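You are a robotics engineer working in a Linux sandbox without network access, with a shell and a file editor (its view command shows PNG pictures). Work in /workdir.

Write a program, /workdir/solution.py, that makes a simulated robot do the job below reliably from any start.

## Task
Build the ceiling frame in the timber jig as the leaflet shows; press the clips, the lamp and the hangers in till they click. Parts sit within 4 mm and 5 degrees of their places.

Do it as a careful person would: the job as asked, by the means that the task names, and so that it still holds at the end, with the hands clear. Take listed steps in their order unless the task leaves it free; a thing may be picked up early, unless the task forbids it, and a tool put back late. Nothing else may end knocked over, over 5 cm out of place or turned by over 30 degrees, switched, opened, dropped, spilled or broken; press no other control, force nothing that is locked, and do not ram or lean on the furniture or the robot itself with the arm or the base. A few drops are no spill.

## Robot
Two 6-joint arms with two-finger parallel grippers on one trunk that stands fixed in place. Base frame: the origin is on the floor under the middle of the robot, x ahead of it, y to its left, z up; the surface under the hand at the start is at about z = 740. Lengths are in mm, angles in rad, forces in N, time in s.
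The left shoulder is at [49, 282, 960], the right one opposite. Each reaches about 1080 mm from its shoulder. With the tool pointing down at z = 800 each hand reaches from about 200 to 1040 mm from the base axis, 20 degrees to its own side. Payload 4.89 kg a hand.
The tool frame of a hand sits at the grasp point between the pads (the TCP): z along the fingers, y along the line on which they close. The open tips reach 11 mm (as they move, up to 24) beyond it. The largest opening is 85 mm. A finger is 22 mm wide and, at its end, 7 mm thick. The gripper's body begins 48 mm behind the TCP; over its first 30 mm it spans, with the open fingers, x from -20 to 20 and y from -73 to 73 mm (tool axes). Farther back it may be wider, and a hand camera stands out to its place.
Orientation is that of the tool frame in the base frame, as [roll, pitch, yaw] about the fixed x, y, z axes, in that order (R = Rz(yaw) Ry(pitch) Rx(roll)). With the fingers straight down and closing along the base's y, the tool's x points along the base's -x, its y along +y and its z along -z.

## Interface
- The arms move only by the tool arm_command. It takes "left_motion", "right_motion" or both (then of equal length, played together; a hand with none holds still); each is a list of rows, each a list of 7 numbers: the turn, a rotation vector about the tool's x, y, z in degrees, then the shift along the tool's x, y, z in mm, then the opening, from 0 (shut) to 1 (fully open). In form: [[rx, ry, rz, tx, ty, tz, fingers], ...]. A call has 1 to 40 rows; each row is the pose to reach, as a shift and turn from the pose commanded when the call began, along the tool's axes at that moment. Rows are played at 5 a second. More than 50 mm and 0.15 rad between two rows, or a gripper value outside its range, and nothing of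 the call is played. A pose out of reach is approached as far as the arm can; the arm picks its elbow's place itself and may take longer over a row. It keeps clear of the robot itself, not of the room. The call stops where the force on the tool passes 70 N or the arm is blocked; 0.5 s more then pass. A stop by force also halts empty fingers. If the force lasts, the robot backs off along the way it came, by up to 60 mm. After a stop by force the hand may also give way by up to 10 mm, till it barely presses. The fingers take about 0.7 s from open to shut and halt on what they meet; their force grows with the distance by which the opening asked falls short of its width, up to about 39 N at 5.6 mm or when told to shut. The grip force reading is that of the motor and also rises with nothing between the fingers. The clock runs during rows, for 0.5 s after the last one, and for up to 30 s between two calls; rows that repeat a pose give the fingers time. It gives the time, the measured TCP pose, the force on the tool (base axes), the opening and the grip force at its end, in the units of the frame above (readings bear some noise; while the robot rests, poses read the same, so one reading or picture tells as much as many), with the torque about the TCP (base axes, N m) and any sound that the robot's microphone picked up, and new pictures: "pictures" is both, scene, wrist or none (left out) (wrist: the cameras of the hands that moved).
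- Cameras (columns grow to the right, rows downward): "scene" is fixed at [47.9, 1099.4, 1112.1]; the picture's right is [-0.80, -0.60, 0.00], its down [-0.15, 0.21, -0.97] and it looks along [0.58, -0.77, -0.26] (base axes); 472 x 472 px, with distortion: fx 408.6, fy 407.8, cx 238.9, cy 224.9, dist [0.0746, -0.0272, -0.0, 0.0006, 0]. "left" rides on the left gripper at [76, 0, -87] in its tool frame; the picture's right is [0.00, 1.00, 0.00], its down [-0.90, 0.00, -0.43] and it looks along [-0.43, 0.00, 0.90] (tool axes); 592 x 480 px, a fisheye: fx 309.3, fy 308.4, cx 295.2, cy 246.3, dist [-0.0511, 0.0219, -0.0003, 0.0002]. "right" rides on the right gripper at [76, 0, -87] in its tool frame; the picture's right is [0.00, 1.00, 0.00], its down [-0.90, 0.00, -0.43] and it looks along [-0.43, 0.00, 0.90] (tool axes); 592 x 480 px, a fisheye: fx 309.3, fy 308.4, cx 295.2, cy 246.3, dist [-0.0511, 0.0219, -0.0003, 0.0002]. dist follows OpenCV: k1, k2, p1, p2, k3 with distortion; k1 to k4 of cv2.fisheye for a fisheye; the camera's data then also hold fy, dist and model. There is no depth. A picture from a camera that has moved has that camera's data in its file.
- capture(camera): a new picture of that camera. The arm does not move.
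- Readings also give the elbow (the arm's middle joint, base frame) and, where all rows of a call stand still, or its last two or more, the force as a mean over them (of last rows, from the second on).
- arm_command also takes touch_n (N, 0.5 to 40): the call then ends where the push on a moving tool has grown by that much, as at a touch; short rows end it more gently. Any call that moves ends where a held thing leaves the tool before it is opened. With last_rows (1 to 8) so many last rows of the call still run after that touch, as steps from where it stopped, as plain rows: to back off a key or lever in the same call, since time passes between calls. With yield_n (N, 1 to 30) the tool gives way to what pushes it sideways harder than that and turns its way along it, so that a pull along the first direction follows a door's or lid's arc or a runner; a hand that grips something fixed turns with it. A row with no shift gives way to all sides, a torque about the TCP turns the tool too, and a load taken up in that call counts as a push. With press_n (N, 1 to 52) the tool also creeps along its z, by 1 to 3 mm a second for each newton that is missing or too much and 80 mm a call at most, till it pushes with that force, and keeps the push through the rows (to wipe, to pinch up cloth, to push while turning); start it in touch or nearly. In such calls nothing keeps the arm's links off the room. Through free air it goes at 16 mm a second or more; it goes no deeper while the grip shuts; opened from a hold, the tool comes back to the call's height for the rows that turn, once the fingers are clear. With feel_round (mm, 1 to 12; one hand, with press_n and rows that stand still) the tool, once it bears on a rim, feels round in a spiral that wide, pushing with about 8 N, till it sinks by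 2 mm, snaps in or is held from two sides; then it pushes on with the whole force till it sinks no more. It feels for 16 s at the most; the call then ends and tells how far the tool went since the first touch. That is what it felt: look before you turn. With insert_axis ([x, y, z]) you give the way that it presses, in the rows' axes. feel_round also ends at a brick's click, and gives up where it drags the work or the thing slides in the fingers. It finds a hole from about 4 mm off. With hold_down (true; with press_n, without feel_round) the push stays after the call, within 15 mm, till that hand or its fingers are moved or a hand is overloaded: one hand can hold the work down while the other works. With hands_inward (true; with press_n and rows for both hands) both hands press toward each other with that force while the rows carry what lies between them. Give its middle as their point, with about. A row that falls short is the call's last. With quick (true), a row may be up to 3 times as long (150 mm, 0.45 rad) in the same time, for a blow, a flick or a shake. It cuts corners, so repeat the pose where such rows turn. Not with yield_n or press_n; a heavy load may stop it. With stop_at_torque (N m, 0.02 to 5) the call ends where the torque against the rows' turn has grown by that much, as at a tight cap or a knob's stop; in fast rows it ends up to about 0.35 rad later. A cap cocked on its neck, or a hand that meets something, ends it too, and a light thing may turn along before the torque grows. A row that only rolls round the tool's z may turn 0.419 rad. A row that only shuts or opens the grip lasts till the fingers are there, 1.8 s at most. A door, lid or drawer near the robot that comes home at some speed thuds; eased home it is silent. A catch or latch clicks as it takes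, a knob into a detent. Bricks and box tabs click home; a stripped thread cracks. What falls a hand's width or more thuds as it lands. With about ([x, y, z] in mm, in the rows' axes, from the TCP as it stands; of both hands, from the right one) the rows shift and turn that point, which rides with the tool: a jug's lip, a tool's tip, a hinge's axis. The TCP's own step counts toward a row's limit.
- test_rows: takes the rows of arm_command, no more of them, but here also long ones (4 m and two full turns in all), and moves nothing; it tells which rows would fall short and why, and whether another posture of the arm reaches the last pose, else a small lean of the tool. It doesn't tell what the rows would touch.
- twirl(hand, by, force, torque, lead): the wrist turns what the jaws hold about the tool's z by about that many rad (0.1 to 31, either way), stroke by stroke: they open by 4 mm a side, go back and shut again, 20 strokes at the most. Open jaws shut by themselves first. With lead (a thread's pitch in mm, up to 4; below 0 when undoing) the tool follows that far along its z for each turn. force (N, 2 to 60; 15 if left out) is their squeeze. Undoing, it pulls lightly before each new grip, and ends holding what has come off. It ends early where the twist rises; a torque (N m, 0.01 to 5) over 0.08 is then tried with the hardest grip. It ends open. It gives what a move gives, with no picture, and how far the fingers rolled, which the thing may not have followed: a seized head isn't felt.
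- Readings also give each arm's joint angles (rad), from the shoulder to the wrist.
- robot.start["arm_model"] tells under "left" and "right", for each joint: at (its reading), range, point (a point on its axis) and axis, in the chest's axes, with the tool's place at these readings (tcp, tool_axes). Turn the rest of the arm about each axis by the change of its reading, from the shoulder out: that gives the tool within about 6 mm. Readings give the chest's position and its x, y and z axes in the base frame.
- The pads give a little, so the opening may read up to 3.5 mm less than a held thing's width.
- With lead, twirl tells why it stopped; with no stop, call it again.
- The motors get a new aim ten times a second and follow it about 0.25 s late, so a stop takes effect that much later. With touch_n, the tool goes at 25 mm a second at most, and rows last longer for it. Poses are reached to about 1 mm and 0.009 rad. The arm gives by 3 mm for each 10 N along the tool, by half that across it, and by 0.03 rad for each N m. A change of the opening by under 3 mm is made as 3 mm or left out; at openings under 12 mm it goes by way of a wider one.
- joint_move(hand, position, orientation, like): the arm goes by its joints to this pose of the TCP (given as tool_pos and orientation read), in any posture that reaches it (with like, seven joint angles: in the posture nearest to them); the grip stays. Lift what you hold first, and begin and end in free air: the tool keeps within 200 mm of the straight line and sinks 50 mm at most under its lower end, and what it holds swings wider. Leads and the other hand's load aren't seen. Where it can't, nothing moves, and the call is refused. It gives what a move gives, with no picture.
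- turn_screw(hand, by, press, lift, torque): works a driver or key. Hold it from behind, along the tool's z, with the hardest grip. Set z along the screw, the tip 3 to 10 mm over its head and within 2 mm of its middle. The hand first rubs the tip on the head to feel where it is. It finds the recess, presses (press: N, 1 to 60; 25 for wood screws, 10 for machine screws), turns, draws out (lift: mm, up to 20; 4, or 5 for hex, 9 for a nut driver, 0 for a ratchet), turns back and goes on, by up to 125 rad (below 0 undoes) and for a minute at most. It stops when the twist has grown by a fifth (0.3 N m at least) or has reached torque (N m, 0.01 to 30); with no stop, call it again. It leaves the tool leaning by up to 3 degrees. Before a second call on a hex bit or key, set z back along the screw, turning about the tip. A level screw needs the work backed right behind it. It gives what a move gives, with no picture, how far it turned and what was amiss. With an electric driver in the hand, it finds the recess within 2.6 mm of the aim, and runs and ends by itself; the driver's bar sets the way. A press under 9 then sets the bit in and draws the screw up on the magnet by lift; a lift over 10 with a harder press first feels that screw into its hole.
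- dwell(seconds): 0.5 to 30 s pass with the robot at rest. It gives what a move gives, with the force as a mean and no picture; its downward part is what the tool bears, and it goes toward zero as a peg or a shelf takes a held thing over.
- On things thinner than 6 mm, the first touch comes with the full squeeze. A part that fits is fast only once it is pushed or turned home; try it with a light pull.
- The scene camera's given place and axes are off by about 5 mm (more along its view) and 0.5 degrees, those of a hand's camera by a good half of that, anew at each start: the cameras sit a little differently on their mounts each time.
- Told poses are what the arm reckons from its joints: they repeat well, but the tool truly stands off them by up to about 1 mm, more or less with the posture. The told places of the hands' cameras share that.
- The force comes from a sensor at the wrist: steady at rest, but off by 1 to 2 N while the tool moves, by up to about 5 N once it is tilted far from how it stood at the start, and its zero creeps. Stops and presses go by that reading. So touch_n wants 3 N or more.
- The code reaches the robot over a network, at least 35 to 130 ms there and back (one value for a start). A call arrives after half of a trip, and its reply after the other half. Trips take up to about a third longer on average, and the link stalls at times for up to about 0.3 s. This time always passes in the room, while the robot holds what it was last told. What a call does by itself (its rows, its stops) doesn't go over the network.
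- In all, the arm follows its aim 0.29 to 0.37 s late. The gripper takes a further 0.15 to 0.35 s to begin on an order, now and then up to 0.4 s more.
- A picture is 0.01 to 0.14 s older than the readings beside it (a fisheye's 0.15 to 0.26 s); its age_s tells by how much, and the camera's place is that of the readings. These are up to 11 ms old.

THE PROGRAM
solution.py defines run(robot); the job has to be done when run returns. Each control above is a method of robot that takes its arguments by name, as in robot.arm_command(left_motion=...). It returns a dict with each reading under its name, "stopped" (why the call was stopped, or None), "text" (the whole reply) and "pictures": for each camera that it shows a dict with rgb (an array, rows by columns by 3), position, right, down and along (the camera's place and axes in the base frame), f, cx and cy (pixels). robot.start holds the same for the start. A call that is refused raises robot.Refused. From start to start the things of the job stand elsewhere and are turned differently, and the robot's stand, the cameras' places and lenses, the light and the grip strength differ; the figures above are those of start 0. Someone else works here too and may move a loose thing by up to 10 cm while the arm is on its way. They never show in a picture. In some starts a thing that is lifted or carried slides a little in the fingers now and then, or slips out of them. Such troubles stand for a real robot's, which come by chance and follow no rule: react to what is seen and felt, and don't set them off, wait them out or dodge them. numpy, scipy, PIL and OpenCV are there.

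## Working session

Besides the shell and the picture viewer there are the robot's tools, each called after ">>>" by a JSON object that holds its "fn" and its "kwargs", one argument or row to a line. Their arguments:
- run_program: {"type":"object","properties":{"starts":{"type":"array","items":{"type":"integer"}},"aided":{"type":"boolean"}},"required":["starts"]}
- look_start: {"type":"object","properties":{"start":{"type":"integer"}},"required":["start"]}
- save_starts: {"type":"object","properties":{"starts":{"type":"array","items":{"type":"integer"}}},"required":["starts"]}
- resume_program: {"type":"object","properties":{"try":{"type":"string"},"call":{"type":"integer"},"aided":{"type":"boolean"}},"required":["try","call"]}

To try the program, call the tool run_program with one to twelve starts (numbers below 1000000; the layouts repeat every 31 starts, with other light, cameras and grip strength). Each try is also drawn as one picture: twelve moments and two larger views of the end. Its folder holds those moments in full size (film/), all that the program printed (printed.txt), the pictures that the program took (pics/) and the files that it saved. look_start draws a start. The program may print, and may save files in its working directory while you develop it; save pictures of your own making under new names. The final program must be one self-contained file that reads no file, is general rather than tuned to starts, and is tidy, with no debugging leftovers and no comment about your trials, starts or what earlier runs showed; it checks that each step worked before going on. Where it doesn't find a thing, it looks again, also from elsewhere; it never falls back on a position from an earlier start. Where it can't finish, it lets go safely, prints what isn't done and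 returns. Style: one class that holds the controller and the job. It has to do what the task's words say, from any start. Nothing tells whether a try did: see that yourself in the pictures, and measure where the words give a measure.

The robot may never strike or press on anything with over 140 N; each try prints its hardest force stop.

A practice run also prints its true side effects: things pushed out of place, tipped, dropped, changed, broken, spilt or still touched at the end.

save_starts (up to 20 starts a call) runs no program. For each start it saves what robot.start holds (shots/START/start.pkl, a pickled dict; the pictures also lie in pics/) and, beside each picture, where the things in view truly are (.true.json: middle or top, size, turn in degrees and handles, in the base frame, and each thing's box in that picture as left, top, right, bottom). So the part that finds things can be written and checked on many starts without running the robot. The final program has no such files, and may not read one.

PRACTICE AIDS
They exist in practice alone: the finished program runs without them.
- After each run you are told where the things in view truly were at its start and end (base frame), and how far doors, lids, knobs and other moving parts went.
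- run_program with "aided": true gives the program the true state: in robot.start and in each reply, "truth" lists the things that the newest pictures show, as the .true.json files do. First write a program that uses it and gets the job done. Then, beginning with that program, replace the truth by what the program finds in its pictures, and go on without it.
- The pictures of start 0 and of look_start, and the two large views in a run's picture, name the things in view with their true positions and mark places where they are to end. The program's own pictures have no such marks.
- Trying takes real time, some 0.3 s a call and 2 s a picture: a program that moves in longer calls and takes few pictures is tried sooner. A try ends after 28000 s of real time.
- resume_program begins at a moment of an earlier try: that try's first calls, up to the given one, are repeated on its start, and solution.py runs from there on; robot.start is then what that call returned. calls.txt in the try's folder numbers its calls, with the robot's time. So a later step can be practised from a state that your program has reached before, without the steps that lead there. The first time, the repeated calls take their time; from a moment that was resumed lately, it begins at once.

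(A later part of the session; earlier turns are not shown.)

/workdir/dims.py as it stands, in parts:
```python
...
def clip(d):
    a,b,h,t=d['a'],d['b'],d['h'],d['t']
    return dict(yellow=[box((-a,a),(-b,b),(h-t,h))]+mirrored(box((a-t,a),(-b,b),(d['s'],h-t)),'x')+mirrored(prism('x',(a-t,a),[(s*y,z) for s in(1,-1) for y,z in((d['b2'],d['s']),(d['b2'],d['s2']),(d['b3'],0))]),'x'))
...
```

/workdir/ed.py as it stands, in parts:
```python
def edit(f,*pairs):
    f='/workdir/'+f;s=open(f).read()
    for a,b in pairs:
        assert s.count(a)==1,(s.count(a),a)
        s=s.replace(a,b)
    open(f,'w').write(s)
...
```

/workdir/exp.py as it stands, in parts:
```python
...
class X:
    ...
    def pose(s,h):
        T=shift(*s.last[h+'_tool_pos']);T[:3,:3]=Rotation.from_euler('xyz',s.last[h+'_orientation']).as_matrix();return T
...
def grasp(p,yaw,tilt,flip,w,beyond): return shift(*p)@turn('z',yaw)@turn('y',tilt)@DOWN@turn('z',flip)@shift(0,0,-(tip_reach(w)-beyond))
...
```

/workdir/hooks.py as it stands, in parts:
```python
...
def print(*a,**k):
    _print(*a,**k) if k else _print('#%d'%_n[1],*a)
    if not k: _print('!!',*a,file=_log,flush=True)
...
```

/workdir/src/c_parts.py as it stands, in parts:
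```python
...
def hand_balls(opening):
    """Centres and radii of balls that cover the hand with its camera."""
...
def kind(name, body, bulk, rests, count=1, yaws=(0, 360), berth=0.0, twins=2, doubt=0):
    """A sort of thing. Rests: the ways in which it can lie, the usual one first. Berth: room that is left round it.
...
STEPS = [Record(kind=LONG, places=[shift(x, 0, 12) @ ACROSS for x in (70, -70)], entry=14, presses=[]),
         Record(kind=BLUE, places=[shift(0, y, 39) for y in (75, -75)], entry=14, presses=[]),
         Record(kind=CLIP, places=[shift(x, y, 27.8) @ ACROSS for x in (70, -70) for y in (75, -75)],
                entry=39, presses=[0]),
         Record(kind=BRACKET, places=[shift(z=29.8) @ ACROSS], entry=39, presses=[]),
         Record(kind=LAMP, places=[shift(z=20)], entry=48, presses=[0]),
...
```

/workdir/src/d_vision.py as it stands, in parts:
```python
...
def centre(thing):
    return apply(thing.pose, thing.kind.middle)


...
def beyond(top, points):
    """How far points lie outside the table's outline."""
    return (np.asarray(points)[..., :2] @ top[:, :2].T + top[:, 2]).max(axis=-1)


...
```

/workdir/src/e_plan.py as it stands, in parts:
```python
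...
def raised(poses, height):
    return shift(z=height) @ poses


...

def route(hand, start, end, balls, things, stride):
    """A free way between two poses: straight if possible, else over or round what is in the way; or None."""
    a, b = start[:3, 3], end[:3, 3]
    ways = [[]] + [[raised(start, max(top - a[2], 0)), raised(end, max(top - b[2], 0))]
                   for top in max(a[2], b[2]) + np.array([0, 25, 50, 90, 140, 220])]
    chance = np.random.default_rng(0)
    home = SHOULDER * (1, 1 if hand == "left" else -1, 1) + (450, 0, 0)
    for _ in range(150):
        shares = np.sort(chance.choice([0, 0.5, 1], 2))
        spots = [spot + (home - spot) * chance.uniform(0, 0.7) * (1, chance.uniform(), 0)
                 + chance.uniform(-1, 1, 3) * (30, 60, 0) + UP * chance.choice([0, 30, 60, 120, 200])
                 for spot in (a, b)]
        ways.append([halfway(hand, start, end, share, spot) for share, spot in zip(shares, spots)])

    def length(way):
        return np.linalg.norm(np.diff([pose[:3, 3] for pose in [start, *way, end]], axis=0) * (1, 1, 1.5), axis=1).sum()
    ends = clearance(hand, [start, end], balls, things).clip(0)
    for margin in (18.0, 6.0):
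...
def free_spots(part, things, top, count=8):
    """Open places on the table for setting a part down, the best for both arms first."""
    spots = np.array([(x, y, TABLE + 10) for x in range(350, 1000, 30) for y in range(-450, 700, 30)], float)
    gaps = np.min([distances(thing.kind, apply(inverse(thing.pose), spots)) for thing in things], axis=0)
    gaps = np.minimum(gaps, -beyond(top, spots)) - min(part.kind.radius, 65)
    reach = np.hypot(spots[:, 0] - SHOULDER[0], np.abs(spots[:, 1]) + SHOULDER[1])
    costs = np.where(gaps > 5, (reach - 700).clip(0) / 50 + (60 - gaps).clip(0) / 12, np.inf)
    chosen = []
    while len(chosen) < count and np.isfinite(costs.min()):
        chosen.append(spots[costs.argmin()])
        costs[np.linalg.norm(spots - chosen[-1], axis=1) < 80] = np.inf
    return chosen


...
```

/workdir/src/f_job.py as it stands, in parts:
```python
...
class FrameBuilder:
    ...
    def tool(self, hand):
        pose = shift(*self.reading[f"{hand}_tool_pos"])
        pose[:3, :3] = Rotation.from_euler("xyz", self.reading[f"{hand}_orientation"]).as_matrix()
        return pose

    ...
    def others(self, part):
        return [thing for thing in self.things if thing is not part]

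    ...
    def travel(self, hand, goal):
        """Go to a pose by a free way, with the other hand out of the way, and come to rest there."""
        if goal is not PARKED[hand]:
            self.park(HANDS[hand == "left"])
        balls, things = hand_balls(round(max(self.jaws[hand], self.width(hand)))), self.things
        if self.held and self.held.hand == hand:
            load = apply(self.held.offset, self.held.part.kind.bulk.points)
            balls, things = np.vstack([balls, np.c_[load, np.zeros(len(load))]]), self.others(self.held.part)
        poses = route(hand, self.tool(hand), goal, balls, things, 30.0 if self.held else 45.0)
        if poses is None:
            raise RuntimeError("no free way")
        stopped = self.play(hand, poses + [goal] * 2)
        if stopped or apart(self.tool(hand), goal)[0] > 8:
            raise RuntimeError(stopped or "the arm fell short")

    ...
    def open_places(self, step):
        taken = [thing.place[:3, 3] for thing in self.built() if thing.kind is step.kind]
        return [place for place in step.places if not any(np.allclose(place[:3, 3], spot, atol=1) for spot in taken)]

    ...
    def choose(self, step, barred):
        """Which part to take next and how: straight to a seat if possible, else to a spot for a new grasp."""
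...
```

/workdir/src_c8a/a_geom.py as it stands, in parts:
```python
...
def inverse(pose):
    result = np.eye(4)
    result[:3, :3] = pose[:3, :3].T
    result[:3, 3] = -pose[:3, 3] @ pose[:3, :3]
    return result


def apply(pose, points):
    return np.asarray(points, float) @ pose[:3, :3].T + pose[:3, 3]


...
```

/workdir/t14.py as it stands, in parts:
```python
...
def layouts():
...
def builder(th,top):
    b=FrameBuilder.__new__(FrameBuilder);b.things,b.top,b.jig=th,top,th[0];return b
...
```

```bash
cd /workdir && cat src/d_vision.py | sed -n 1,330p
```

```text
# ---------------------------------------------------------------- pictures

COLOURS = {  # bounds of warmth, greenness and brightness
    "yellow": ((0.55, 9), (0.22, 0.9), (40, 300)), "blue": ((-9, -0.3), (-1, 0.4), (35, 300)),
    "green": ((-1, 0.3), (0.4, 9), (30, 300)), "steel": ((-0.15, 0.08), (-0.07, 0.07), (62, 300)),
    "white": ((-0.15, 0.13), (-0.07, 0.08), (160, 300)), "black": ((-0.3, 0.2), (-0.15, 0.15), (-50, 98)),
    "wood": ((0.24, 0.75), (0.02, 0.22), (50, 300)), "paper": ((-0.03, 0.2), (-0.03, 0.1), (95, 300)),
    "table": ((0.17, 0.7), (-0.2, 0.0), (45, 300))}
SHADES = list(COLOURS) + ["unseen"]
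TABLE_HUE, GRIPPER_HUE = np.array([0.40, -0.08]), np.array([0.15, 0.01])
CELL = 4.0


def hues(rgb):
    """Warmth and greenness of each pixel."""
    red, green, blue = np.log(cv2.GaussianBlur(np.float32(rgb), (0, 0), 0.8) + 4).transpose(2, 0, 1)
    return np.dstack([red - blue, 2 * green - red - blue])


def colour_cast(view):
    """A camera's cast: roughly from the black of the gripper, then from the brown of the table top."""
    rgb = view.tone ** 2 / 256
    hue, brightness = hues(rgb), rgb.mean(axis=2)
    offset = np.median(hue[view.lit > view.free], axis=0) - GRIPPER_HUE
    hue = hue[(view.free > 0) & (brightness > 45) & (brightness < 150)] - TABLE_HUE
    for _ in range(12):
        weights = np.exp(-(((hue - offset) / (0.1, 0.04)) ** 2).sum(axis=1))
        offset = (weights @ hue + offset) / (weights.sum() + 1)
    return offset


def project(view, points):
    """Pixels of points given in the fisheye camera's frame."""
    radius = np.hypot(points[..., 0], points[..., 1]) + 1e-9
    angle = np.arctan2(radius, points[..., 2])
    scale = angle * np.polyval(np.r_[view.dist[::-1], 1.0], angle * angle) / radius
    return points[..., :2] * scale[..., None] * view.focal + view.centre


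def shares(image):
    """Images of shares from 0 to 1 are kept as bytes."""
    return image / np.float32(255) if image.dtype == np.uint8 else image


def sample(image, pixels):
    pixels = np.float32(pixels)
    return shares(cv2.remap(image, pixels[..., 0], pixels[..., 1], cv2.INTER_LINEAR))


def eye(view):
    return view.told @ nudge(view.camera.mount)


def footprint(view, pieces, pose):
    """The pixels that convex pieces cover."""
    mask = np.zeros(view.tone.shape[:2], np.uint8)
    for piece in pieces:
        corners = apply(inverse(eye(view)) @ pose, piece)
        points = (corners[:, None] + corners).reshape(-1, 3) / 2
        if (points[:, 2] > 1).any():
            cv2.fillConvexPoly(mask, cv2.convexHull(np.int32(project(view, points[points[:, 2] > 1]))), 1)
    return mask


def make_view(picture, camera, tool, opening):
    """A wrist picture with its colours sorted and with a mask of what the gripper leaves free."""
    rgb = picture["rgb"]
    told = shift(*apply(tool, LENS))
    told[:3, :3] = Rotation.from_matrix(np.array([picture[axis] for axis in ("right", "down", "along")]).T).as_matrix()
    view = Record(camera=camera, told=told, tool=tool, dist=np.array(picture["dist"]),
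                  focal=np.array([picture["f"], picture["fy"]]), centre=np.array([picture["cx"], picture["cy"]]),
                  tone=cv2.GaussianBlur(16 * np.sqrt(np.float32(rgb)), (0, 0), 0.7))
    features = np.dstack([hues(rgb) - np.float32(camera.cast), (view.tone ** 2).mean(axis=2) / 256])
    softness = np.float32([0.06, 0.05, 24])
    view.shades = np.zeros(rgb.shape[:2] + (len(SHADES),), np.uint8)
    for k, bounds in enumerate(COLOURS.values()):
        low, high = np.float32(bounds).T
        inside = (np.minimum(features - low, high - features) / softness).min(axis=2)
        view.shades[..., k] = 255 * np.clip(0.5 + inside, 0, 1)
    rows, columns = np.indices(rgb.shape[:2])
    lit = np.uint8(np.hypot(columns - view.centre[0], rows - view.centre[1]) < 325)
    view.lit, view.free = [255 * cv2.erode(mask, np.ones((13, 13)), borderValue=0)
                           for mask in (lit, lit & ~footprint(view, gripper_pieces(opening), tool))]
    view.gripper = [Record(kind=gripper_kind(round(opening + 0.5)), pose=tool)]
    return view


# ---------------------------------------------------------------- fitting shapes to pictures

def loose_thing(sort, pose):
    """A thing that has no place in the jig yet."""
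    return Record(kind=sort, pose=pose, place=None, clicked=False)


def centre(thing):
    return apply(thing.pose, thing.kind.middle)


def misfit(sort, pose, other):
    """Distance and angle between two poses of a thing, taken at its middle and with its symmetry in mind."""
    middle = shift(*sort.middle)
    return min((apart(pose @ middle, other @ twin @ middle) for twin in sort.twins), key=sum)


def rests_on_table(thing):
    return any(np.allclose(thing.pose[2], rest[2], atol=0.01) for rest in thing.kind.rests)


def outline(body, point):
    """The edge samples of a shape that show from a point in its frame, the way across them and the colours beside."""
    facing = [np.einsum("ij,ij->i", side, point - body.points) > 0 for side in body.sides]
    sharp = np.einsum("ij,ij->i", *body.sides) < 0.85
    broadside = np.linalg.norm(np.cross(unit(body.points - point), body.along), axis=1)
    spaced = np.arange(len(broadside)) * 0.618 % 1 < 1.2 * broadside
    index = np.flatnonzero(((facing[0] != facing[1]) | (facing[0] & sharp)) & spaced)
    sight = body.points[index] - point
    distance = np.linalg.norm(sight, axis=1)
    across = unit(np.cross(sight, body.along[index]))
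    depth, face = np.array([cast(body, point, unit(sight + side * across)) for side in (-0.2, 0.2)]).transpose(1, 0, 2)
    face = face.astype(int)
    colours = np.where(np.isinf(depth), "unseen", body.colours[face])
    flush = (body.planes[face[0], :3] * body.planes[face[1], :3]).sum(axis=1) > 0.85
    seam = (depth.max(axis=0) < distance + 2.5) & (colours[0] == colours[1]) & flush
    shown = (depth.max(axis=0) > distance - 0.6) & ~seam
    shades = (colours[..., None] == np.array(SHADES)).argmax(axis=2).T
    return index[shown], across[shown], shades[shown]


def edges(thing, view, others):
    """Where the edges of a thing should show, and by how many pixels they move per mm. None if out of sight."""
    camera, body = eye(view), thing.kind.body
    index, across, shades = outline(body, apply(inverse(thing.pose), camera[:3, 3]))
    to_camera = inverse(camera) @ thing.pose
    points = apply(to_camera, body.points[index])
    pixels = project(view, points)
    shown = sample(view.lit, pixels[None])[0] > 0.99 if len(index) else np.zeros(0, bool)
    distance = np.linalg.norm(points, axis=1)
    for other in [*others, *view.gripper]:
        middle = apply(inverse(camera), centre(other))
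        near = shown & (np.linalg.norm(np.cross(unit(points), middle), axis=1) < other.kind.radius)
        if other is not thing and near.any():
            frame = inverse(other.pose) @ camera
            shown[near] = cast(other.kind.body, frame[:3, 3], unit(points[near]) @ frame[:3, :3].T)[0] > distance[near]
    if shown.sum() < 8:
        return None
    points, pixels = points[shown], pixels[shown]
    flow = np.stack([project(view, points + 0.1 * step) - pixels for step in np.eye(3)], axis=2) / 0.1
    tangent, sideways = [np.einsum("ijk,ik->ij", flow, way[shown] @ to_camera[:3, :3].T)
                         for way in (body.along[index], across)]
    normals = unit(tangent[:, ::-1] * (1, -1))
    normals *= np.sign((normals * sideways).sum(axis=1))[:, None]
    course = np.abs(body.along[index[shown]]).argmax(axis=1)
    weights = (np.bincount(course)[course] + 8.0) ** -0.5  # edges that run a rare way count for more
    return Record(view=view, points=apply(camera, points), pixels=pixels, normals=normals, shades=shades[shown],
                  gain=np.einsum("ij,ijk->ik", normals, flow) @ camera[:3, :3].T, weights=weights / weights.mean(),
                  share=shown.mean())


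def slopes(seen, frame):
    """Pixels by which the edges move for each of the six numbers of a nudge in this frame."""
    gain = seen.gain @ frame[:3, :3]
    return np.c_[gain, np.radians(np.cross(apply(inverse(frame), seen.points), gain))]


def profiles(seen, offsets):
    """Contrast across each edge at these pixel offsets, and the share of the colours due on its two sides."""
    def line(aside):
        return seen.pixels[:, None] + (offsets + aside)[:, None] * seen.normals[:, None]
    contrast = np.linalg.norm(sample(seen.view.tone, line(0.75)) - sample(seen.view.tone, line(-0.75)), axis=2)
    before, after = [np.take_along_axis(sample(seen.view.shades, line(aside)), seen.shades[:, None], axis=2)
                     for aside in (-2, 2)]
    return contrast, before, after


def matches(seen, window):
    """The offset of the likeliest true edge near each drawn one, and whether there is any."""
    offsets = np.arange(-window - 0.2, window + 0.3, 0.2)
    contrast = profiles(seen, offsets)[0]
    peaks = (contrast[:, 1:-1] >= contrast[:, :-2]) & (contrast[:, 1:-1] >= contrast[:, 2:])
    strength = peaks * contrast[:, 1:-1] * np.exp(-(offsets[1:-1] / window) ** 2)
    return offsets[1:-1][strength.argmax(axis=1)], strength.max(axis=1) > 7


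def move(group, frame, step):
    for thing in group:
        thing.pose = frame @ nudge(step) @ inverse(frame) @ thing.pose


def sightings(group, views, others):
    return [seen for seen in (edges(thing, view, others) for thing in group for view in views) if seen]


def search(group, views, others, frame, spread):
    """Try poses within the spread about the present one and keep that at which edges and colours agree best."""
    found = sightings(group, views, others)
    if not found:
        return
    motion = np.vstack([slopes(seen, frame) for seen in found]) * spread
    reach = int(np.clip(np.percentile(np.abs(motion).sum(axis=1), 90), 3, 80))
    response = []
    for seen in found:
        contrast, before, after = profiles(seen, np.arange(-reach, reach + 0.1, 0.5))
        step = (before - after) @ (1, -1)
        response.append(np.tanh(contrast / 35) + 0.7 * step * (seen.shades[:, :1] != seen.shades[:, 1:]))
    weights = np.concatenate([seen.weights for seen in found])
    drawn = np.searchsorted(weights.cumsum(), np.arange(700) / 700 * weights.sum())
    keep, counts = np.unique(drawn, return_counts=True)
    response, motion, weights = np.vstack(response)[keep], motion[keep], counts / len(drawn)
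    response = np.pad(response - response.mean(axis=1, keepdims=True), ((0, 0), (1, 1)))
    chance = np.random.default_rng(0).uniform(-1, 1, (5, 1400, 6)) * (np.asarray(spread) > 0)
    stiffness, ways = np.linalg.eigh((motion.T * weights) @ motion)
    best = np.zeros((1, 6))
    for width, steps in zip((1, 0.45, 0.25, 0.12, 0.06), chance):
        slack = (1 + stiffness.clip(0) / (width * stiffness.clip(1e-6).max() ** 0.5 * 0.6) ** 2) ** -0.5
        steps = np.vstack([width * steps[::2], steps[1::2] @ (ways * slack * width ** 0.3) @ ways.T])
        trials = np.vstack([best, best[np.arange(len(steps)) % len(best)] + steps]).clip(-1.5, 1.5)
        smooth = ndimage.gaussian_filter1d(response, max(0.5, 0.15 * width * reach), axis=1)
        columns = np.clip(2 * (trials @ motion.T + reach) + 1.5, 0, response.shape[1] - 1).astype(int)
        scores = smooth[np.arange(len(motion)), columns] @ weights - 0.01 * (trials ** 2).sum(axis=1)
        best = trials[np.argsort(-scores)[:int(30 * width)]]
    move(group, frame, best[0] * spread)


def robust_step(design, misses, prior, pull=0.0):
    """Least squares that discounts outliers; prior holds the spread of each unknown, pull its expected value."""
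    step = np.zeros(design.shape[1])
    for width in (1.5, 1.0, 0.7, 0.5, 0.5):
        weighted = design.T / (1 + ((misses - design @ step) / width) ** 2)
        step = np.linalg.solve(weighted @ design + np.diag(prior ** -2.0), weighted @ misses + pull * prior ** -2.0)
    return step


def level_frame(thing):
    """Upright axes at a thing's middle, with x along its length."""
    return shift(*centre(thing)) @ turn("z", np.degrees(np.arctan2(thing.pose[1, 0], thing.pose[0, 0])))


def fit(group, views, others, spread, frame=None):
    """Move things as one, within a spread of mm and degrees in this frame, till they lie as the pictures show."""
    frame = level_frame(group[0]) if frame is None else frame
    spread, start = np.array(spread, float), group[0].pose
    for scale in (1.0, 0.35):
        search(group, views, others, frame, spread * scale)
    for window in (2.5, 1.8):
        rows = [(slopes(seen, frame), *matches(seen, window)) for seen in sightings(group, views, others)]
        if rows:
            design, misses, good = (np.concatenate(column) for column in zip(*rows))
            back = as_nudge(inverse(frame) @ start @ inverse(group[0].pose) @ frame)
            move(group, frame, robust_step(design[good], misses[good], 0.1 * spread + 1e-5, back))
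    return agreement(group, views, others)


def fits_from(thing, starts, views, others, spread, frame=None):
    """Fit a thing from several nudges of its pose. Gives the agreement of each, with its pose."""
    results = []
    for start in starts:
        trial = Record(kind=thing.kind, pose=thing.pose)
        move([trial], level_frame(thing) if frame is None else frame, start)
        rest = [other for other in others if other is not thing]
        fit([trial], views, rest, spread, frame)
        results.append(fit([trial], views, rest, np.minimum(spread, 2), frame))
        results[-1].pose = trial.pose
    return results


def fit_held(part, view, pads):
    """The pose of a part between the pads, where it may have slid down or turned."""
    starts = [(*-depth * pads[2, :3], 0, angle, 0)
              for depth, angle in ((0, 0), (3, 0), (6, 0), (9, 0), (4, 5), (4, -5))]
    results = fits_from(part, starts, [view], [], (4, 3, 4, 1.5, 4, 2), pads)
    if max(seen.edges for seen in results) < 0.55:
        starts = [(x, 0, z, 0, angle, 0)
                  for x, z in ((0, 0), (0, -8), (0, 8), (8, 0), (-8, 0)) for angle in range(-16, 17, 8)]
        results += fits_from(part, starts, [view], [], (5, 3, 5, 1.5, 5, 2), pads)
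    return max(results, key=lambda seen: seen.edges - 0.003 * sum(misfit(part.kind, part.pose, seen.pose)))


def level_spread(sort, distance):
    """The spread of a thing that may have slid so far on the table."""
    return distance, distance, 0, 0, 0, min(np.degrees(1.2 * distance / sort.radius), 25)


def agreement(group, views, others):
    """How well the pictures bear out a pose: the share of edges met, of colours met, and of the thing in sight."""
    found = sightings(group, views, others)
    if not found:
        return Record(edges=0.0, colours=0.0, share=0.0, score=0.0, count=0)
    met, due, shades = [], [], []
    for seen in found:
        leeway = max(1.1, 0.45 * np.linalg.norm(seen.gain, axis=1).mean())
        misses, good = matches(seen, leeway + 0.9)
        met.append(good & (np.abs(misses) < leeway))
        _, before, after = profiles(seen, np.zeros(1))
        due.append(np.c_[before[:, 0, 0], after[:, 0, 1]])
        shades.append(seen.shades)
    due, shades = np.vstack(due), np.vstack(shades)
    groups = [due[shades == k] for k in range(len(COLOURS)) if (shades == k).any()]
    weights = np.sqrt([len(group) for group in groups])
    colours = np.exp(weights @ np.log([group.mean() + 0.02 for group in groups]) / max(weights.sum(), 1))
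    met = np.average(np.concatenate(met), weights=np.concatenate([seen.weights for seen in found]))
    return Record(edges=met, colours=colours, share=max(seen.share for seen in found), score=np.sqrt(met * colours),
                  count=len(due))


def merit(seen):
    return seen.score * min(seen.share / 0.3, 1)


def best_views(thing, views, count=3):
    """The views that show a thing nearest and least hidden."""
    def worth(view):
        points = apply(inverse(eye(view)) @ thing.pose, thing.kind.body.points[::7])
        return sample(view.free, project(view, points)[None]).mean() ** 2 / np.linalg.norm(points, axis=1).mean()
    return sorted(views, key=worth, reverse=True)[:count]


def displacement(view, fixed, others):
    """By how much things that stand fast seem displaced in a picture; None if they don't show well."""
    copies = [Record(kind=thing.kind, pose=thing.pose) for thing in fixed]
    others = copies + [other for other in others if not any(other is thing for thing in fixed)]
    seen = fit(copies, [view], others, (6, 6, 4, 0.6, 0.6, 0.6), shift(*view.tool[:3, 3]))
    return copies[0].pose @ inverse(fixed[0].pose) if seen.edges > 0.45 and seen.count > 100 else None


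def anchor(view, fixed, others):
    """Correct a picture's viewpoint by the things that stand fast."""
    error = displacement(view, fixed, others)
    if error is not None:
```

```bash
cd /workdir && sed -n 20,40p runs/023_start138/calls.txt | cut -c1-260; cat lg.py; cat dv2.py | head -60; cat t14.py
```

```text
20 42.9 s capture
21 76.2 s arm_command
22 82.8 s arm_command
23 82.9 s capture
24 88.9 s arm_command
25 89.0 s capture
26 92.9 s arm_command
27 93.0 s capture
28 96.2 s arm_command
29 96.3 s capture
30 99.9 s arm_command
31 107.0 s arm_command
32 107.2 s capture
33 112.9 s arm_command
34 113.0 s capture
35 117.0 s arm_command
36 117.1 s capture
37 120.2 s arm_command
38 120.3 s capture
39 154.0 s arm_command
40 157.2 s arm_command
import sys,re,glob
f=glob.glob(f'/workdir/runs/{sys.argv[1]}*/log.txt')[0];a,b=int(sys.argv[2]),int(sys.argv[3]);n=0;brief=len(sys.argv)>4
for l in open(f):
    m=re.match(r'\s+#(\d+)',l)
    if m: n=int(m[1])
    if a<=n<=b and not(brief and m and 'pic' not in l and 'row' not in l and 'heard' not in l):
        l=re.sub(r'\s+',' ',l).replace("{'touch_n': ",'T').replace('}','').replace('[ ','[').replace(' ]',']').replace('-0. ','0 ').replace('0. ','0 ').replace(' (left hand)','').replace(' (right hand)','').replace("{'heard': ",'')
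        print(l.strip()[:170])
import glob,pickle,sys,re,ast,time
for f in sorted(glob.glob('/workdir/src/[a-e]_*.py')): exec(compile(open(f).read(),f,'exec'))
from dv import grid,mkview
from t7 import TR,SV,LEAF,survey
np.set_printoptions(precision=2,suppress=True,linewidth=220)
def views_of(s):
    S=pickle.load(open(f'/workdir/runs/007_start{s}/survey.pkl','rb'))
    cams={d['hand']:Record(mount=np.zeros(6),cast=colour_cast(make_view(d['pic'],Record(mount=np.zeros(6),cast=np.zeros(2)),d['tool'],d['w']))) for d in S[:2]}
    V=[]
    for d in S: v=make_view(d['pic'],cams[d['hand']],d['tool'],d['w']);v.rgb=d['pic']['rgb'];V.append(v)
    return V,cams
def draw(v,things,scale=1,others=None,size=None,gam=.8):
    im=cv2.resize((255*np.clip((v.tone/255.)**2,0,1)**gam).astype(np.uint8),None,fx=scale,fy=scale,interpolation=cv2.INTER_CUBIC);c=None
    for t in things:
        e=edges(t,v,things if others is None else others)
        if e:
            uv=(e.pixels+.5)*scale-.5
            if c is None: c=((uv.min(0)+uv.max(0))/2).astype(int)
            for u in uv: cv2.circle(im,tuple(np.round(u*16).astype(int).tolist()),10 if scale<1.5 else 16,(255,0,0),-1,cv2.LINE_AA,4)
    if size:
        c=(np.array(im.shape[1::-1])//2 if c is None else c)+size;im=np.pad(im,((size,size),(size,size),(0,0)));im=im[c[1]-size//2:c[1]+size//2,c[0]-size//2:c[0]+size//2]
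    return np.rot90(im,2).copy()
PAL=np.array([(255,220,0),(0,60,255),(0,255,0),(110,130,150),(145,125,105),(255,0,255),(150,80,0),(0,90,60),(30,0,0),(0,0,0)])
def shades(v): return np.rot90(np.clip(v.shades@PAL*(.3+.7*v.free[...,None]),0,255).astype(np.uint8),2)
def tool_of(p):
    z=np.array([-.43,0,.9]);z=unit(z);M=shift(76,0,-87);M[:3,:3]=np.array([[0,1,0],np.cross(z,[0,1,0]),z]).T
    return mkview(p).told@inverse(M)
KINDS={k.name:k for k in (JIG,LEAFLET,LONG,BLUE,CLIP,BRACKET,LAMP,HANGER)}
def things_of(st): return [Record(kind=KINDS[n],pose=p,place=pl) for n,p,pl in st['things']]
def rv(run,k,cams=None):
    d=pickle.load(open(glob.glob(f'/workdir/runs/{run}*')[0]+f'/v{k:03d}.pkl','rb'));p=d['pic'];p['rgb']=cv2.imdecode(p['rgb'],1)
    v=make_view(p,(cams or d['state']['cams'])[d['hand']],d['tool'],d['w']);v.rgb=p['rgb'];v.state=d['state'];v.things=things_of(d['state']);v.hand=d['hand'];v.w=d['w']
    v.held=d['state']['held'] and v.things[d['state']['held'][0]]
    return v
def drawm(v,t,scale=3,size=660,gam=.55,others=()):
    im=cv2.resize((255*np.clip((v.tone/255.)**2,0,1)**gam).astype(np.uint8),None,fx=scale,fy=scale,interpolation=cv2.INTER_CUBIC)
    e=edges(t,v,others);c=np.array(im.shape[1::-1])//2
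    if e:
        lw=max(1.1,.45*np.linalg.norm(e.gain,axis=1).mean());m,g=matches(e,lw+.9);uv=(e.pixels+.5)*scale-.5;c=((uv.min(0)+uv.max(0))/2).astype(int)
        for u,a,b in zip(uv,m,g): cv2.circle(im,tuple(np.round(u*16).astype(int).tolist()),24 if scale>1.5 else 12,(0,200,0) if b and abs(a)<lw else (255,0,0) if b else (0,0,255),-1,cv2.LINE_AA,4)
    c=c+size;im=np.pad(im,((size,size),(size,size),(0,0)));return np.rot90(im[c[1]-size//2:c[1]+size//2,c[0]-size//2:c[0]+size//2],2).copy()
def rt(run,k): return pickle.load(open(glob.glob(f'/workdir/runs/{run}*')[0]+f'/v{k:03d}.pkl','rb'))
def nv(run): return len(glob.glob(glob.glob(f'/workdir/runs/{run}*')[0]+'/v*.pkl'))
from dv2 import *
exec(open('src/f_job.py').read())
import os
def layouts():
    L={}
    for f in glob.glob('v/found*.pkl'):
        th=[Record(kind=KINDS[n],pose=p,place=None) for n,p in pickle.load(open(f,'rb'))];J=th[0].pose
        if len(th)==14: L[int(f[7:-4])]=th,np.array([[-1,0,J[0,3]-216],[1,0,-J[0,3]-484],[0,1,-J[1,3]-650],[0,-1,J[1,3]-650]])
    for d in sorted(glob.glob('runs/01[3-9]_*')+glob.glob('runs/0[2-9]*')):
        f=sorted(glob.glob(d+'/state*.pkl'))
        if f and int(f[0][-7:-4])<40: st=pickle.load(open(f[0],'rb'));L[int(d.split('start')[1].split('_')[0])%31]=things_of(st),st['top']
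    return L
def tilt(T): return round(np.degrees(np.arccos(-T[2,2].clip(-1,1))))
def builder(th,top):
    b=FrameBuilder.__new__(FrameBuilder);b.things,b.top,b.jig=th,top,th[0];return b
if __name__=='__main__':
  L=layouts();print({k.name[:6]:len(k.grasps) for k in KINDS.values()},'lacking',sorted(set(range(31))-set(L)))
  for s in sorted(L)[int(sys.argv[1])::2] if len(sys.argv)==2 else map(int,sys.argv[2:]):
    b=builder(*L[s]);o=[];t0=time.time()
    for st in STEPS:
        n=0
        while b.open_places(st):
            p=b.choose(st,[]);n+=1
            if p is None or n>9:
                q=[t for t in b.things if t.kind is st.kind and t.place is None][0];o.append(st.kind.name[:3]+':FAIL'+str(centre(q).round()));q.place=b.open_places(st)[0];q.pose=b.jig.pose@q.place;continue
            if p.cost>10 or not p.direct: o.append(f'{st.kind.name[:2]}:{"" if p.direct else "R"}{p.hand[0]}{p.cost:.0f}/{tilt(p.part.pose@p.grasp.pose)},{tilt(p.end@p.grasp.pose)}'+('rod' if not p.grasp.firm else ''))
            p.part.pose=p.end
            if p.direct: p.part.place=inverse(b.jig.pose)@p.end
    print(s,'%.0fs'%(time.time()-t0),*o,flush=True)
```

```bash
cd /workdir && export OMP_NUM_THREADS=1 OPENBLAS_NUM_THREADS=1 && cat > t90.py <<'EOF'
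from t14 import *
L=layouts()
for s in sorted(L)[int(sys.argv[1])::2]:
    b=builder(*L[s]);o=[];t0=time.time()
    for st in STEPS:
        n=0
        while b.open_places(st):
            p=b.choose(st,[]);n+=1
            if p is None or n>9:
                q=[t for t in b.things if t.kind is st.kind and t.place is None][0];o.append(st.kind.name[:3]+':FAIL'+str(centre(q).round()));q.place=b.open_places(st)[0];q.pose=b.jig.pose@q.place;continue
            off=inverse(p.grasp.pose);a=raised(p.part.pose@p.grasp.pose,50);z=raised(p.end@p.grasp.pose,st.entry+24 if p.direct else 40)
            load=apply(off,p.part.kind.bulk.points);balls=np.vstack([hand_balls(round(p.grasp.width)),np.c_[load,np.zeros(len(load))]])
            r=route(p.hand,a,z,balls,b.others(p.part),30.,*([b.top] if len(sys.argv)>2 else []))
            if r is None: o.append('NOWAY')
            else:
                c=np.array([apply(q@off,p.part.kind.middle) for q in [a]+r]);m=-beyond(b.top,c)
                o.append(f'{st.kind.name[:2]}{"" if p.direct else "R"}:{m[0]:.0f}/{m.min():.0f}/{m[-1]:.0f} n{len(r)} h{c[:,2].max()-740:.0f}' if m.min()<90 or c[:,2].max()>950 else '.')
            p.part.pose=p.end
            if p.direct: p.part.place=inverse(b.jig.pose)@p.end
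    print(s,'%.0fs'%(time.time()-t0),'edge x %.0f'%b.top[np.argmin(b.top[:,0]),2],*o,flush=True)
EOF
(timeout 560 python t90.py 0 > o1 2>&1 &) ; timeout 560 python t90.py 1 > o2 2>&1; sleep 5; cat o1 o2
```

```text
0 44s edge x 370 . . . . . . cr:60/60/285 n29 h130 . cr:77/77/145 n25 h111 . . . ce:259/212/215 n37 h273
2 78s edge x 570 . . . . . cr:83/83/146 n17 h111 . cr:76/76/286 n20 h111 . . . . . ce:140/23/216 n33 h182
4 25s edge x 622 . . . . . cr:80/31/143 n25 h111 . . . . sp:38/16/213 n37 h127 . .
6 33s edge x 522 . . . . . . . . . sp:56/41/214 n34 h127 . .
8 34s edge x 622 . . . . . cr:100/31/144 n17 h111 . cr:62/46/284 n56 h111 . . . . .
10 29s edge x 570 . . . . . cr:108/54/146 n23 h141 cr:60/43/285 n16 h111 . . . . . ce:140/120/216 n32 h212
12 49s edge x 522 . . . . . cr:86/64/144 n15 h111 . cr:97/83/284 n37 h111 . . . . ceR:205/50/128 n30 h176 ce:128/110/214 n29 h212
14 182s edge x 570 . . . . cr:69/69/145 n17 h111 . cr:85/85/285 n17 h111 . . . . ceR:270/56/140 n31 h176 . ceR:287/54/80 n16 h66 ce:80/52/215 n33 h182
1 34s edge x 470 . . . . . . . cr:61/61/285 n22 h111 . sp:70/66/215 n27 h127 . ce:337/145/215 n36 h272
3 37s edge x 518 . . . . . cr:195/67/147 n22 h111 cr:72/72/287 n19 h111 cr:66/51/287 n17 h111 . . . ce:333/217/217 n41 h242
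5 47s edge x 422 . . . . . . . . . . . . .
7 36s edge x 470 . . . . . . cr:96/82/285 n16 h111 cr:82/69/285 n33 h111 . . . ce:316/145/215 n34 h272
9 52s edge x 516 . . . . cr:75/75/288 n20 h111 cr:79/79/288 n16 h111 . . . . . ceR:281/82/134 n29 h176 ce:134/116/218 n29 h212
11 31s edge x 570 . . . . . cr:88/55/145 n26 h130 . cr:48/48/285 n21 h111 . . . ce:229/106/215 n38 h272
13 51s edge x 518 . . . . . . . cr:96/72/287 n24 h111 . sp:93/84/217 n31 h127 . . ceR:176/51/132 n36 h174 .
15 85s edge x 622 . . . . . . cr:83/65/283 n33 h111 . . . . ceR:319/42/88 n25 h126 ce:88/57/213 n34 h182 . ce:148/119/213 n17 h212
17 46s edge x 468 . . . . . cr:154/84/147 n21 h111 cr:61/61/287 n19 h111 cr:52/52/287 n10 h111 . sp:90/90/217 n37 h127 . ceR:226/79/123 n36 h126 .
19 132s edge x 570 . . . . cr:43/43/145 n12 h111 . cr:57/57/285 n18 h111 . . . . . . . ce:320/151/215 n22 h212
```

```bash
cd /workdir && export OMP_NUM_THREADS=1 OPENBLAS_NUM_THREADS=1 && pkill -f t90.py; cp -r src src_c9a && python - <<'EOF'
from ed import *
edit('src/e_plan.py',
('''def route(hand, start, end, balls, things, stride):
    """A free way between two poses: straight if possible, else over or round what is in the way; or None."""
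''','''def exposure(top, spots):
    """How much too near the table's edge these spots are for a part that might fall there."""
    return (beyond(top, spots) + 130).clip(0)


def route(hand, start, end, balls, things, stride, top=None):
    """A free way between two poses: straight if possible, else over or round what is in the way; or None.

    Given the table's top, the way keeps well inside its edge if it can.
    """
'''),
('''    ways = [[]] + [[raised(start, max(top - a[2], 0)), raised(end, max(top - b[2], 0))]
                   for top in max(a[2], b[2]) + np.array([0, 25, 50, 90, 140, 220])]
''','''    ways = [[]] + [[raised(start, level - a[2]), raised(end, level - b[2])]
                   for level in max(a[2], b[2]) + np.array([0, 25, 50, 90, 140, 220])]
'''),
('''        return np.linalg.norm(np.diff([pose[:3, 3] for pose in [start, *way, end]], axis=0) * (1, 1, 1.5), axis=1).sum()
''','''        spots = np.array([pose[:3, 3] for pose in [start, *way, end]])
        risk = 0 if top is None else 4 * exposure(top, spots).max()
        return np.linalg.norm(np.diff(spots, axis=0) * (1, 1, 1.5), axis=1).sum() + risk
'''),
('''    costs = np.where(gaps > 5, (reach - 700).clip(0) / 50 + (60 - gaps).clip(0) / 12, np.inf)
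''','''    costs = (reach - 700).clip(0) / 50 + (60 - gaps).clip(0) / 12 + exposure(top, spots) / 30
    costs[gaps <= 5] = np.inf
'''))
edit('src/f_job.py',
('''        poses = route(hand, self.tool(hand), goal, balls, things, 30.0 if self.held else 45.0)
''','''        poses = route(hand, self.tool(hand), goal, balls, things, *((30.0, self.top) if self.held else (45.0, None)))
'''))
EOF
cat > t91.py <<'EOF'
import sys
src=open('t90.py').read().replace("for s in sorted(L)[int(sys.argv[1])::2]:","for s in sorted(L)[int(sys.argv[1])::2]:")
exec(src)
EOF
(timeout 1500 python t90.py 0 top > o1 2>&1 &) ; (timeout 1500 python t90.py 1 top > o2 2>&1 &); sleep 570; cat o1 o2
```

```text
0 41s edge x 370 . . . . . . cr:60/60/285 n29 h130 . cr:77/77/145 n25 h111 . . . ce:259/212/215 n37 h273
2 76s edge x 570 . . . . . cr:83/83/146 n17 h111 . cr:76/76/286 n20 h111 . . . . . .
4 25s edge x 622 . . . . . cr:80/80/143 n17 h111 . . . . sp:38/38/213 n30 h164 . .
6 33s edge x 522 . . . . . . . . . sp:56/56/214 n28 h160 . .
8 33s edge x 622 . . . . . . . cr:62/62/284 n48 h141 . . . . .
10 30s edge x 570 . . . . . . cr:60/60/285 n16 h111 . . . . . ce:140/120/216 n32 h212
12 51s edge x 522 . . . . . cr:86/86/144 n16 h111 . . . . . . . .
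14 171s edge x 570 . . . . cr:69/69/145 n17 h111 . cr:85/85/285 n17 h111 . . . . ceR:270/80/140 n30 h176 . ceR:287/80/80 n15 h126 ce:80/80/215 n30 h177
1 32s edge x 470 . . . . . . . cr:61/61/285 n22 h111 . sp:70/66/215 n26 h157 . ce:337/145/215 n36 h272
3 35s edge x 518 . . . . . . cr:72/72/287 n19 h111 cr:66/66/287 n17 h141 . . . ce:333/217/217 n41 h242
5 46s edge x 422 . . . . . . . . . . . . .
7 35s edge x 470 . . . . . . . cr:82/78/285 n33 h141 . . . ce:316/145/215 n34 h272
9 52s edge x 516 . . . . cr:75/75/288 n20 h111 cr:79/79/288 n16 h111 . . . . . ceR:281/130/134 n31 h256 ce:134/116/218 n29 h212
11 30s edge x 570 . . . . . cr:88/88/145 n20 h111 . cr:48/48/285 n21 h111 . . . ce:229/215/215 n40 h242
13 53s edge x 518 . . . . . . . . . . . . ceR:176/132/132 n37 h266 .
15 82s edge x 622 . . . . . . cr:83/83/283 n25 h111 . . . . ceR:319/88/88 n27 h176 ce:88/88/213 n32 h177 . ce:148/119/213 n17 h212
17 42s edge x 468 . . . . . . cr:61/61/287 n19 h111 cr:52/52/287 n10 h111 . sp:90/90/217 n37 h127 . ceR:226/143/153 n36 h256 .
19 123s edge x 570 . . . . cr:43/43/145 n12 h111 . cr:57/57/285 n18 h111 . . . . . . . ce:320/151/215 n22 h212
21 37s edge x 518 . . . . . . cr:78/78/287 n18 h111 cr:87/87/287 n16 h111 . . . . .
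```

```bash
cd /workdir && sleep 420; tail -n +9 o1; tail -n +12 o2; pgrep -f t90.py
```

```text
16 149s edge x 566 . . . . . cr:69/69/148 n17 h111 . cr:84/84/288 n24 h111 . . . . . .
18 65s edge x 570 . . . . . cr:64/64/146 n25 h111 cr:43/43/286 n18 h111 . . . . . .
20 57s edge x 568 . . . . . cr:51/51/146 n27 h111 . . . . . . . ce:143/123/216 n29 h212
22 33s edge x 570 . . . . . cr:86/86/145 n21 h111 cr:71/71/285 n13 h111 . . . . ceR:215/120/140 n36 h256 .
24 32s edge x 567 . . . . . . cr:79/79/147 n17 h111 . . . . . ce:251/217/217 n39 h242
26 44s edge x 518 . . . . cr:69/69/148 n11 h111 . . cr:73/73/288 n19 h141 . . ce:252/200/218 n36 h212 ceR:232/132/132 n35 h266 .
23 41s edge x 566 . . . . . . . cr:77/77/290 n35 h111 . . . . ce:144/124/219 n32 h212
25 30s edge x 621 . . . . . cr:63/63/145 n17 h111 . . . . . . .
27 90s edge x 542 . . . . . . . . . . . . ceR:224/76/78 n33 h126 ce:78/78/243 n30 h177
29 47s edge x 565 . . . . . cr:34/34/157 n21 h111 . . . . . . . .
19593
19598
```

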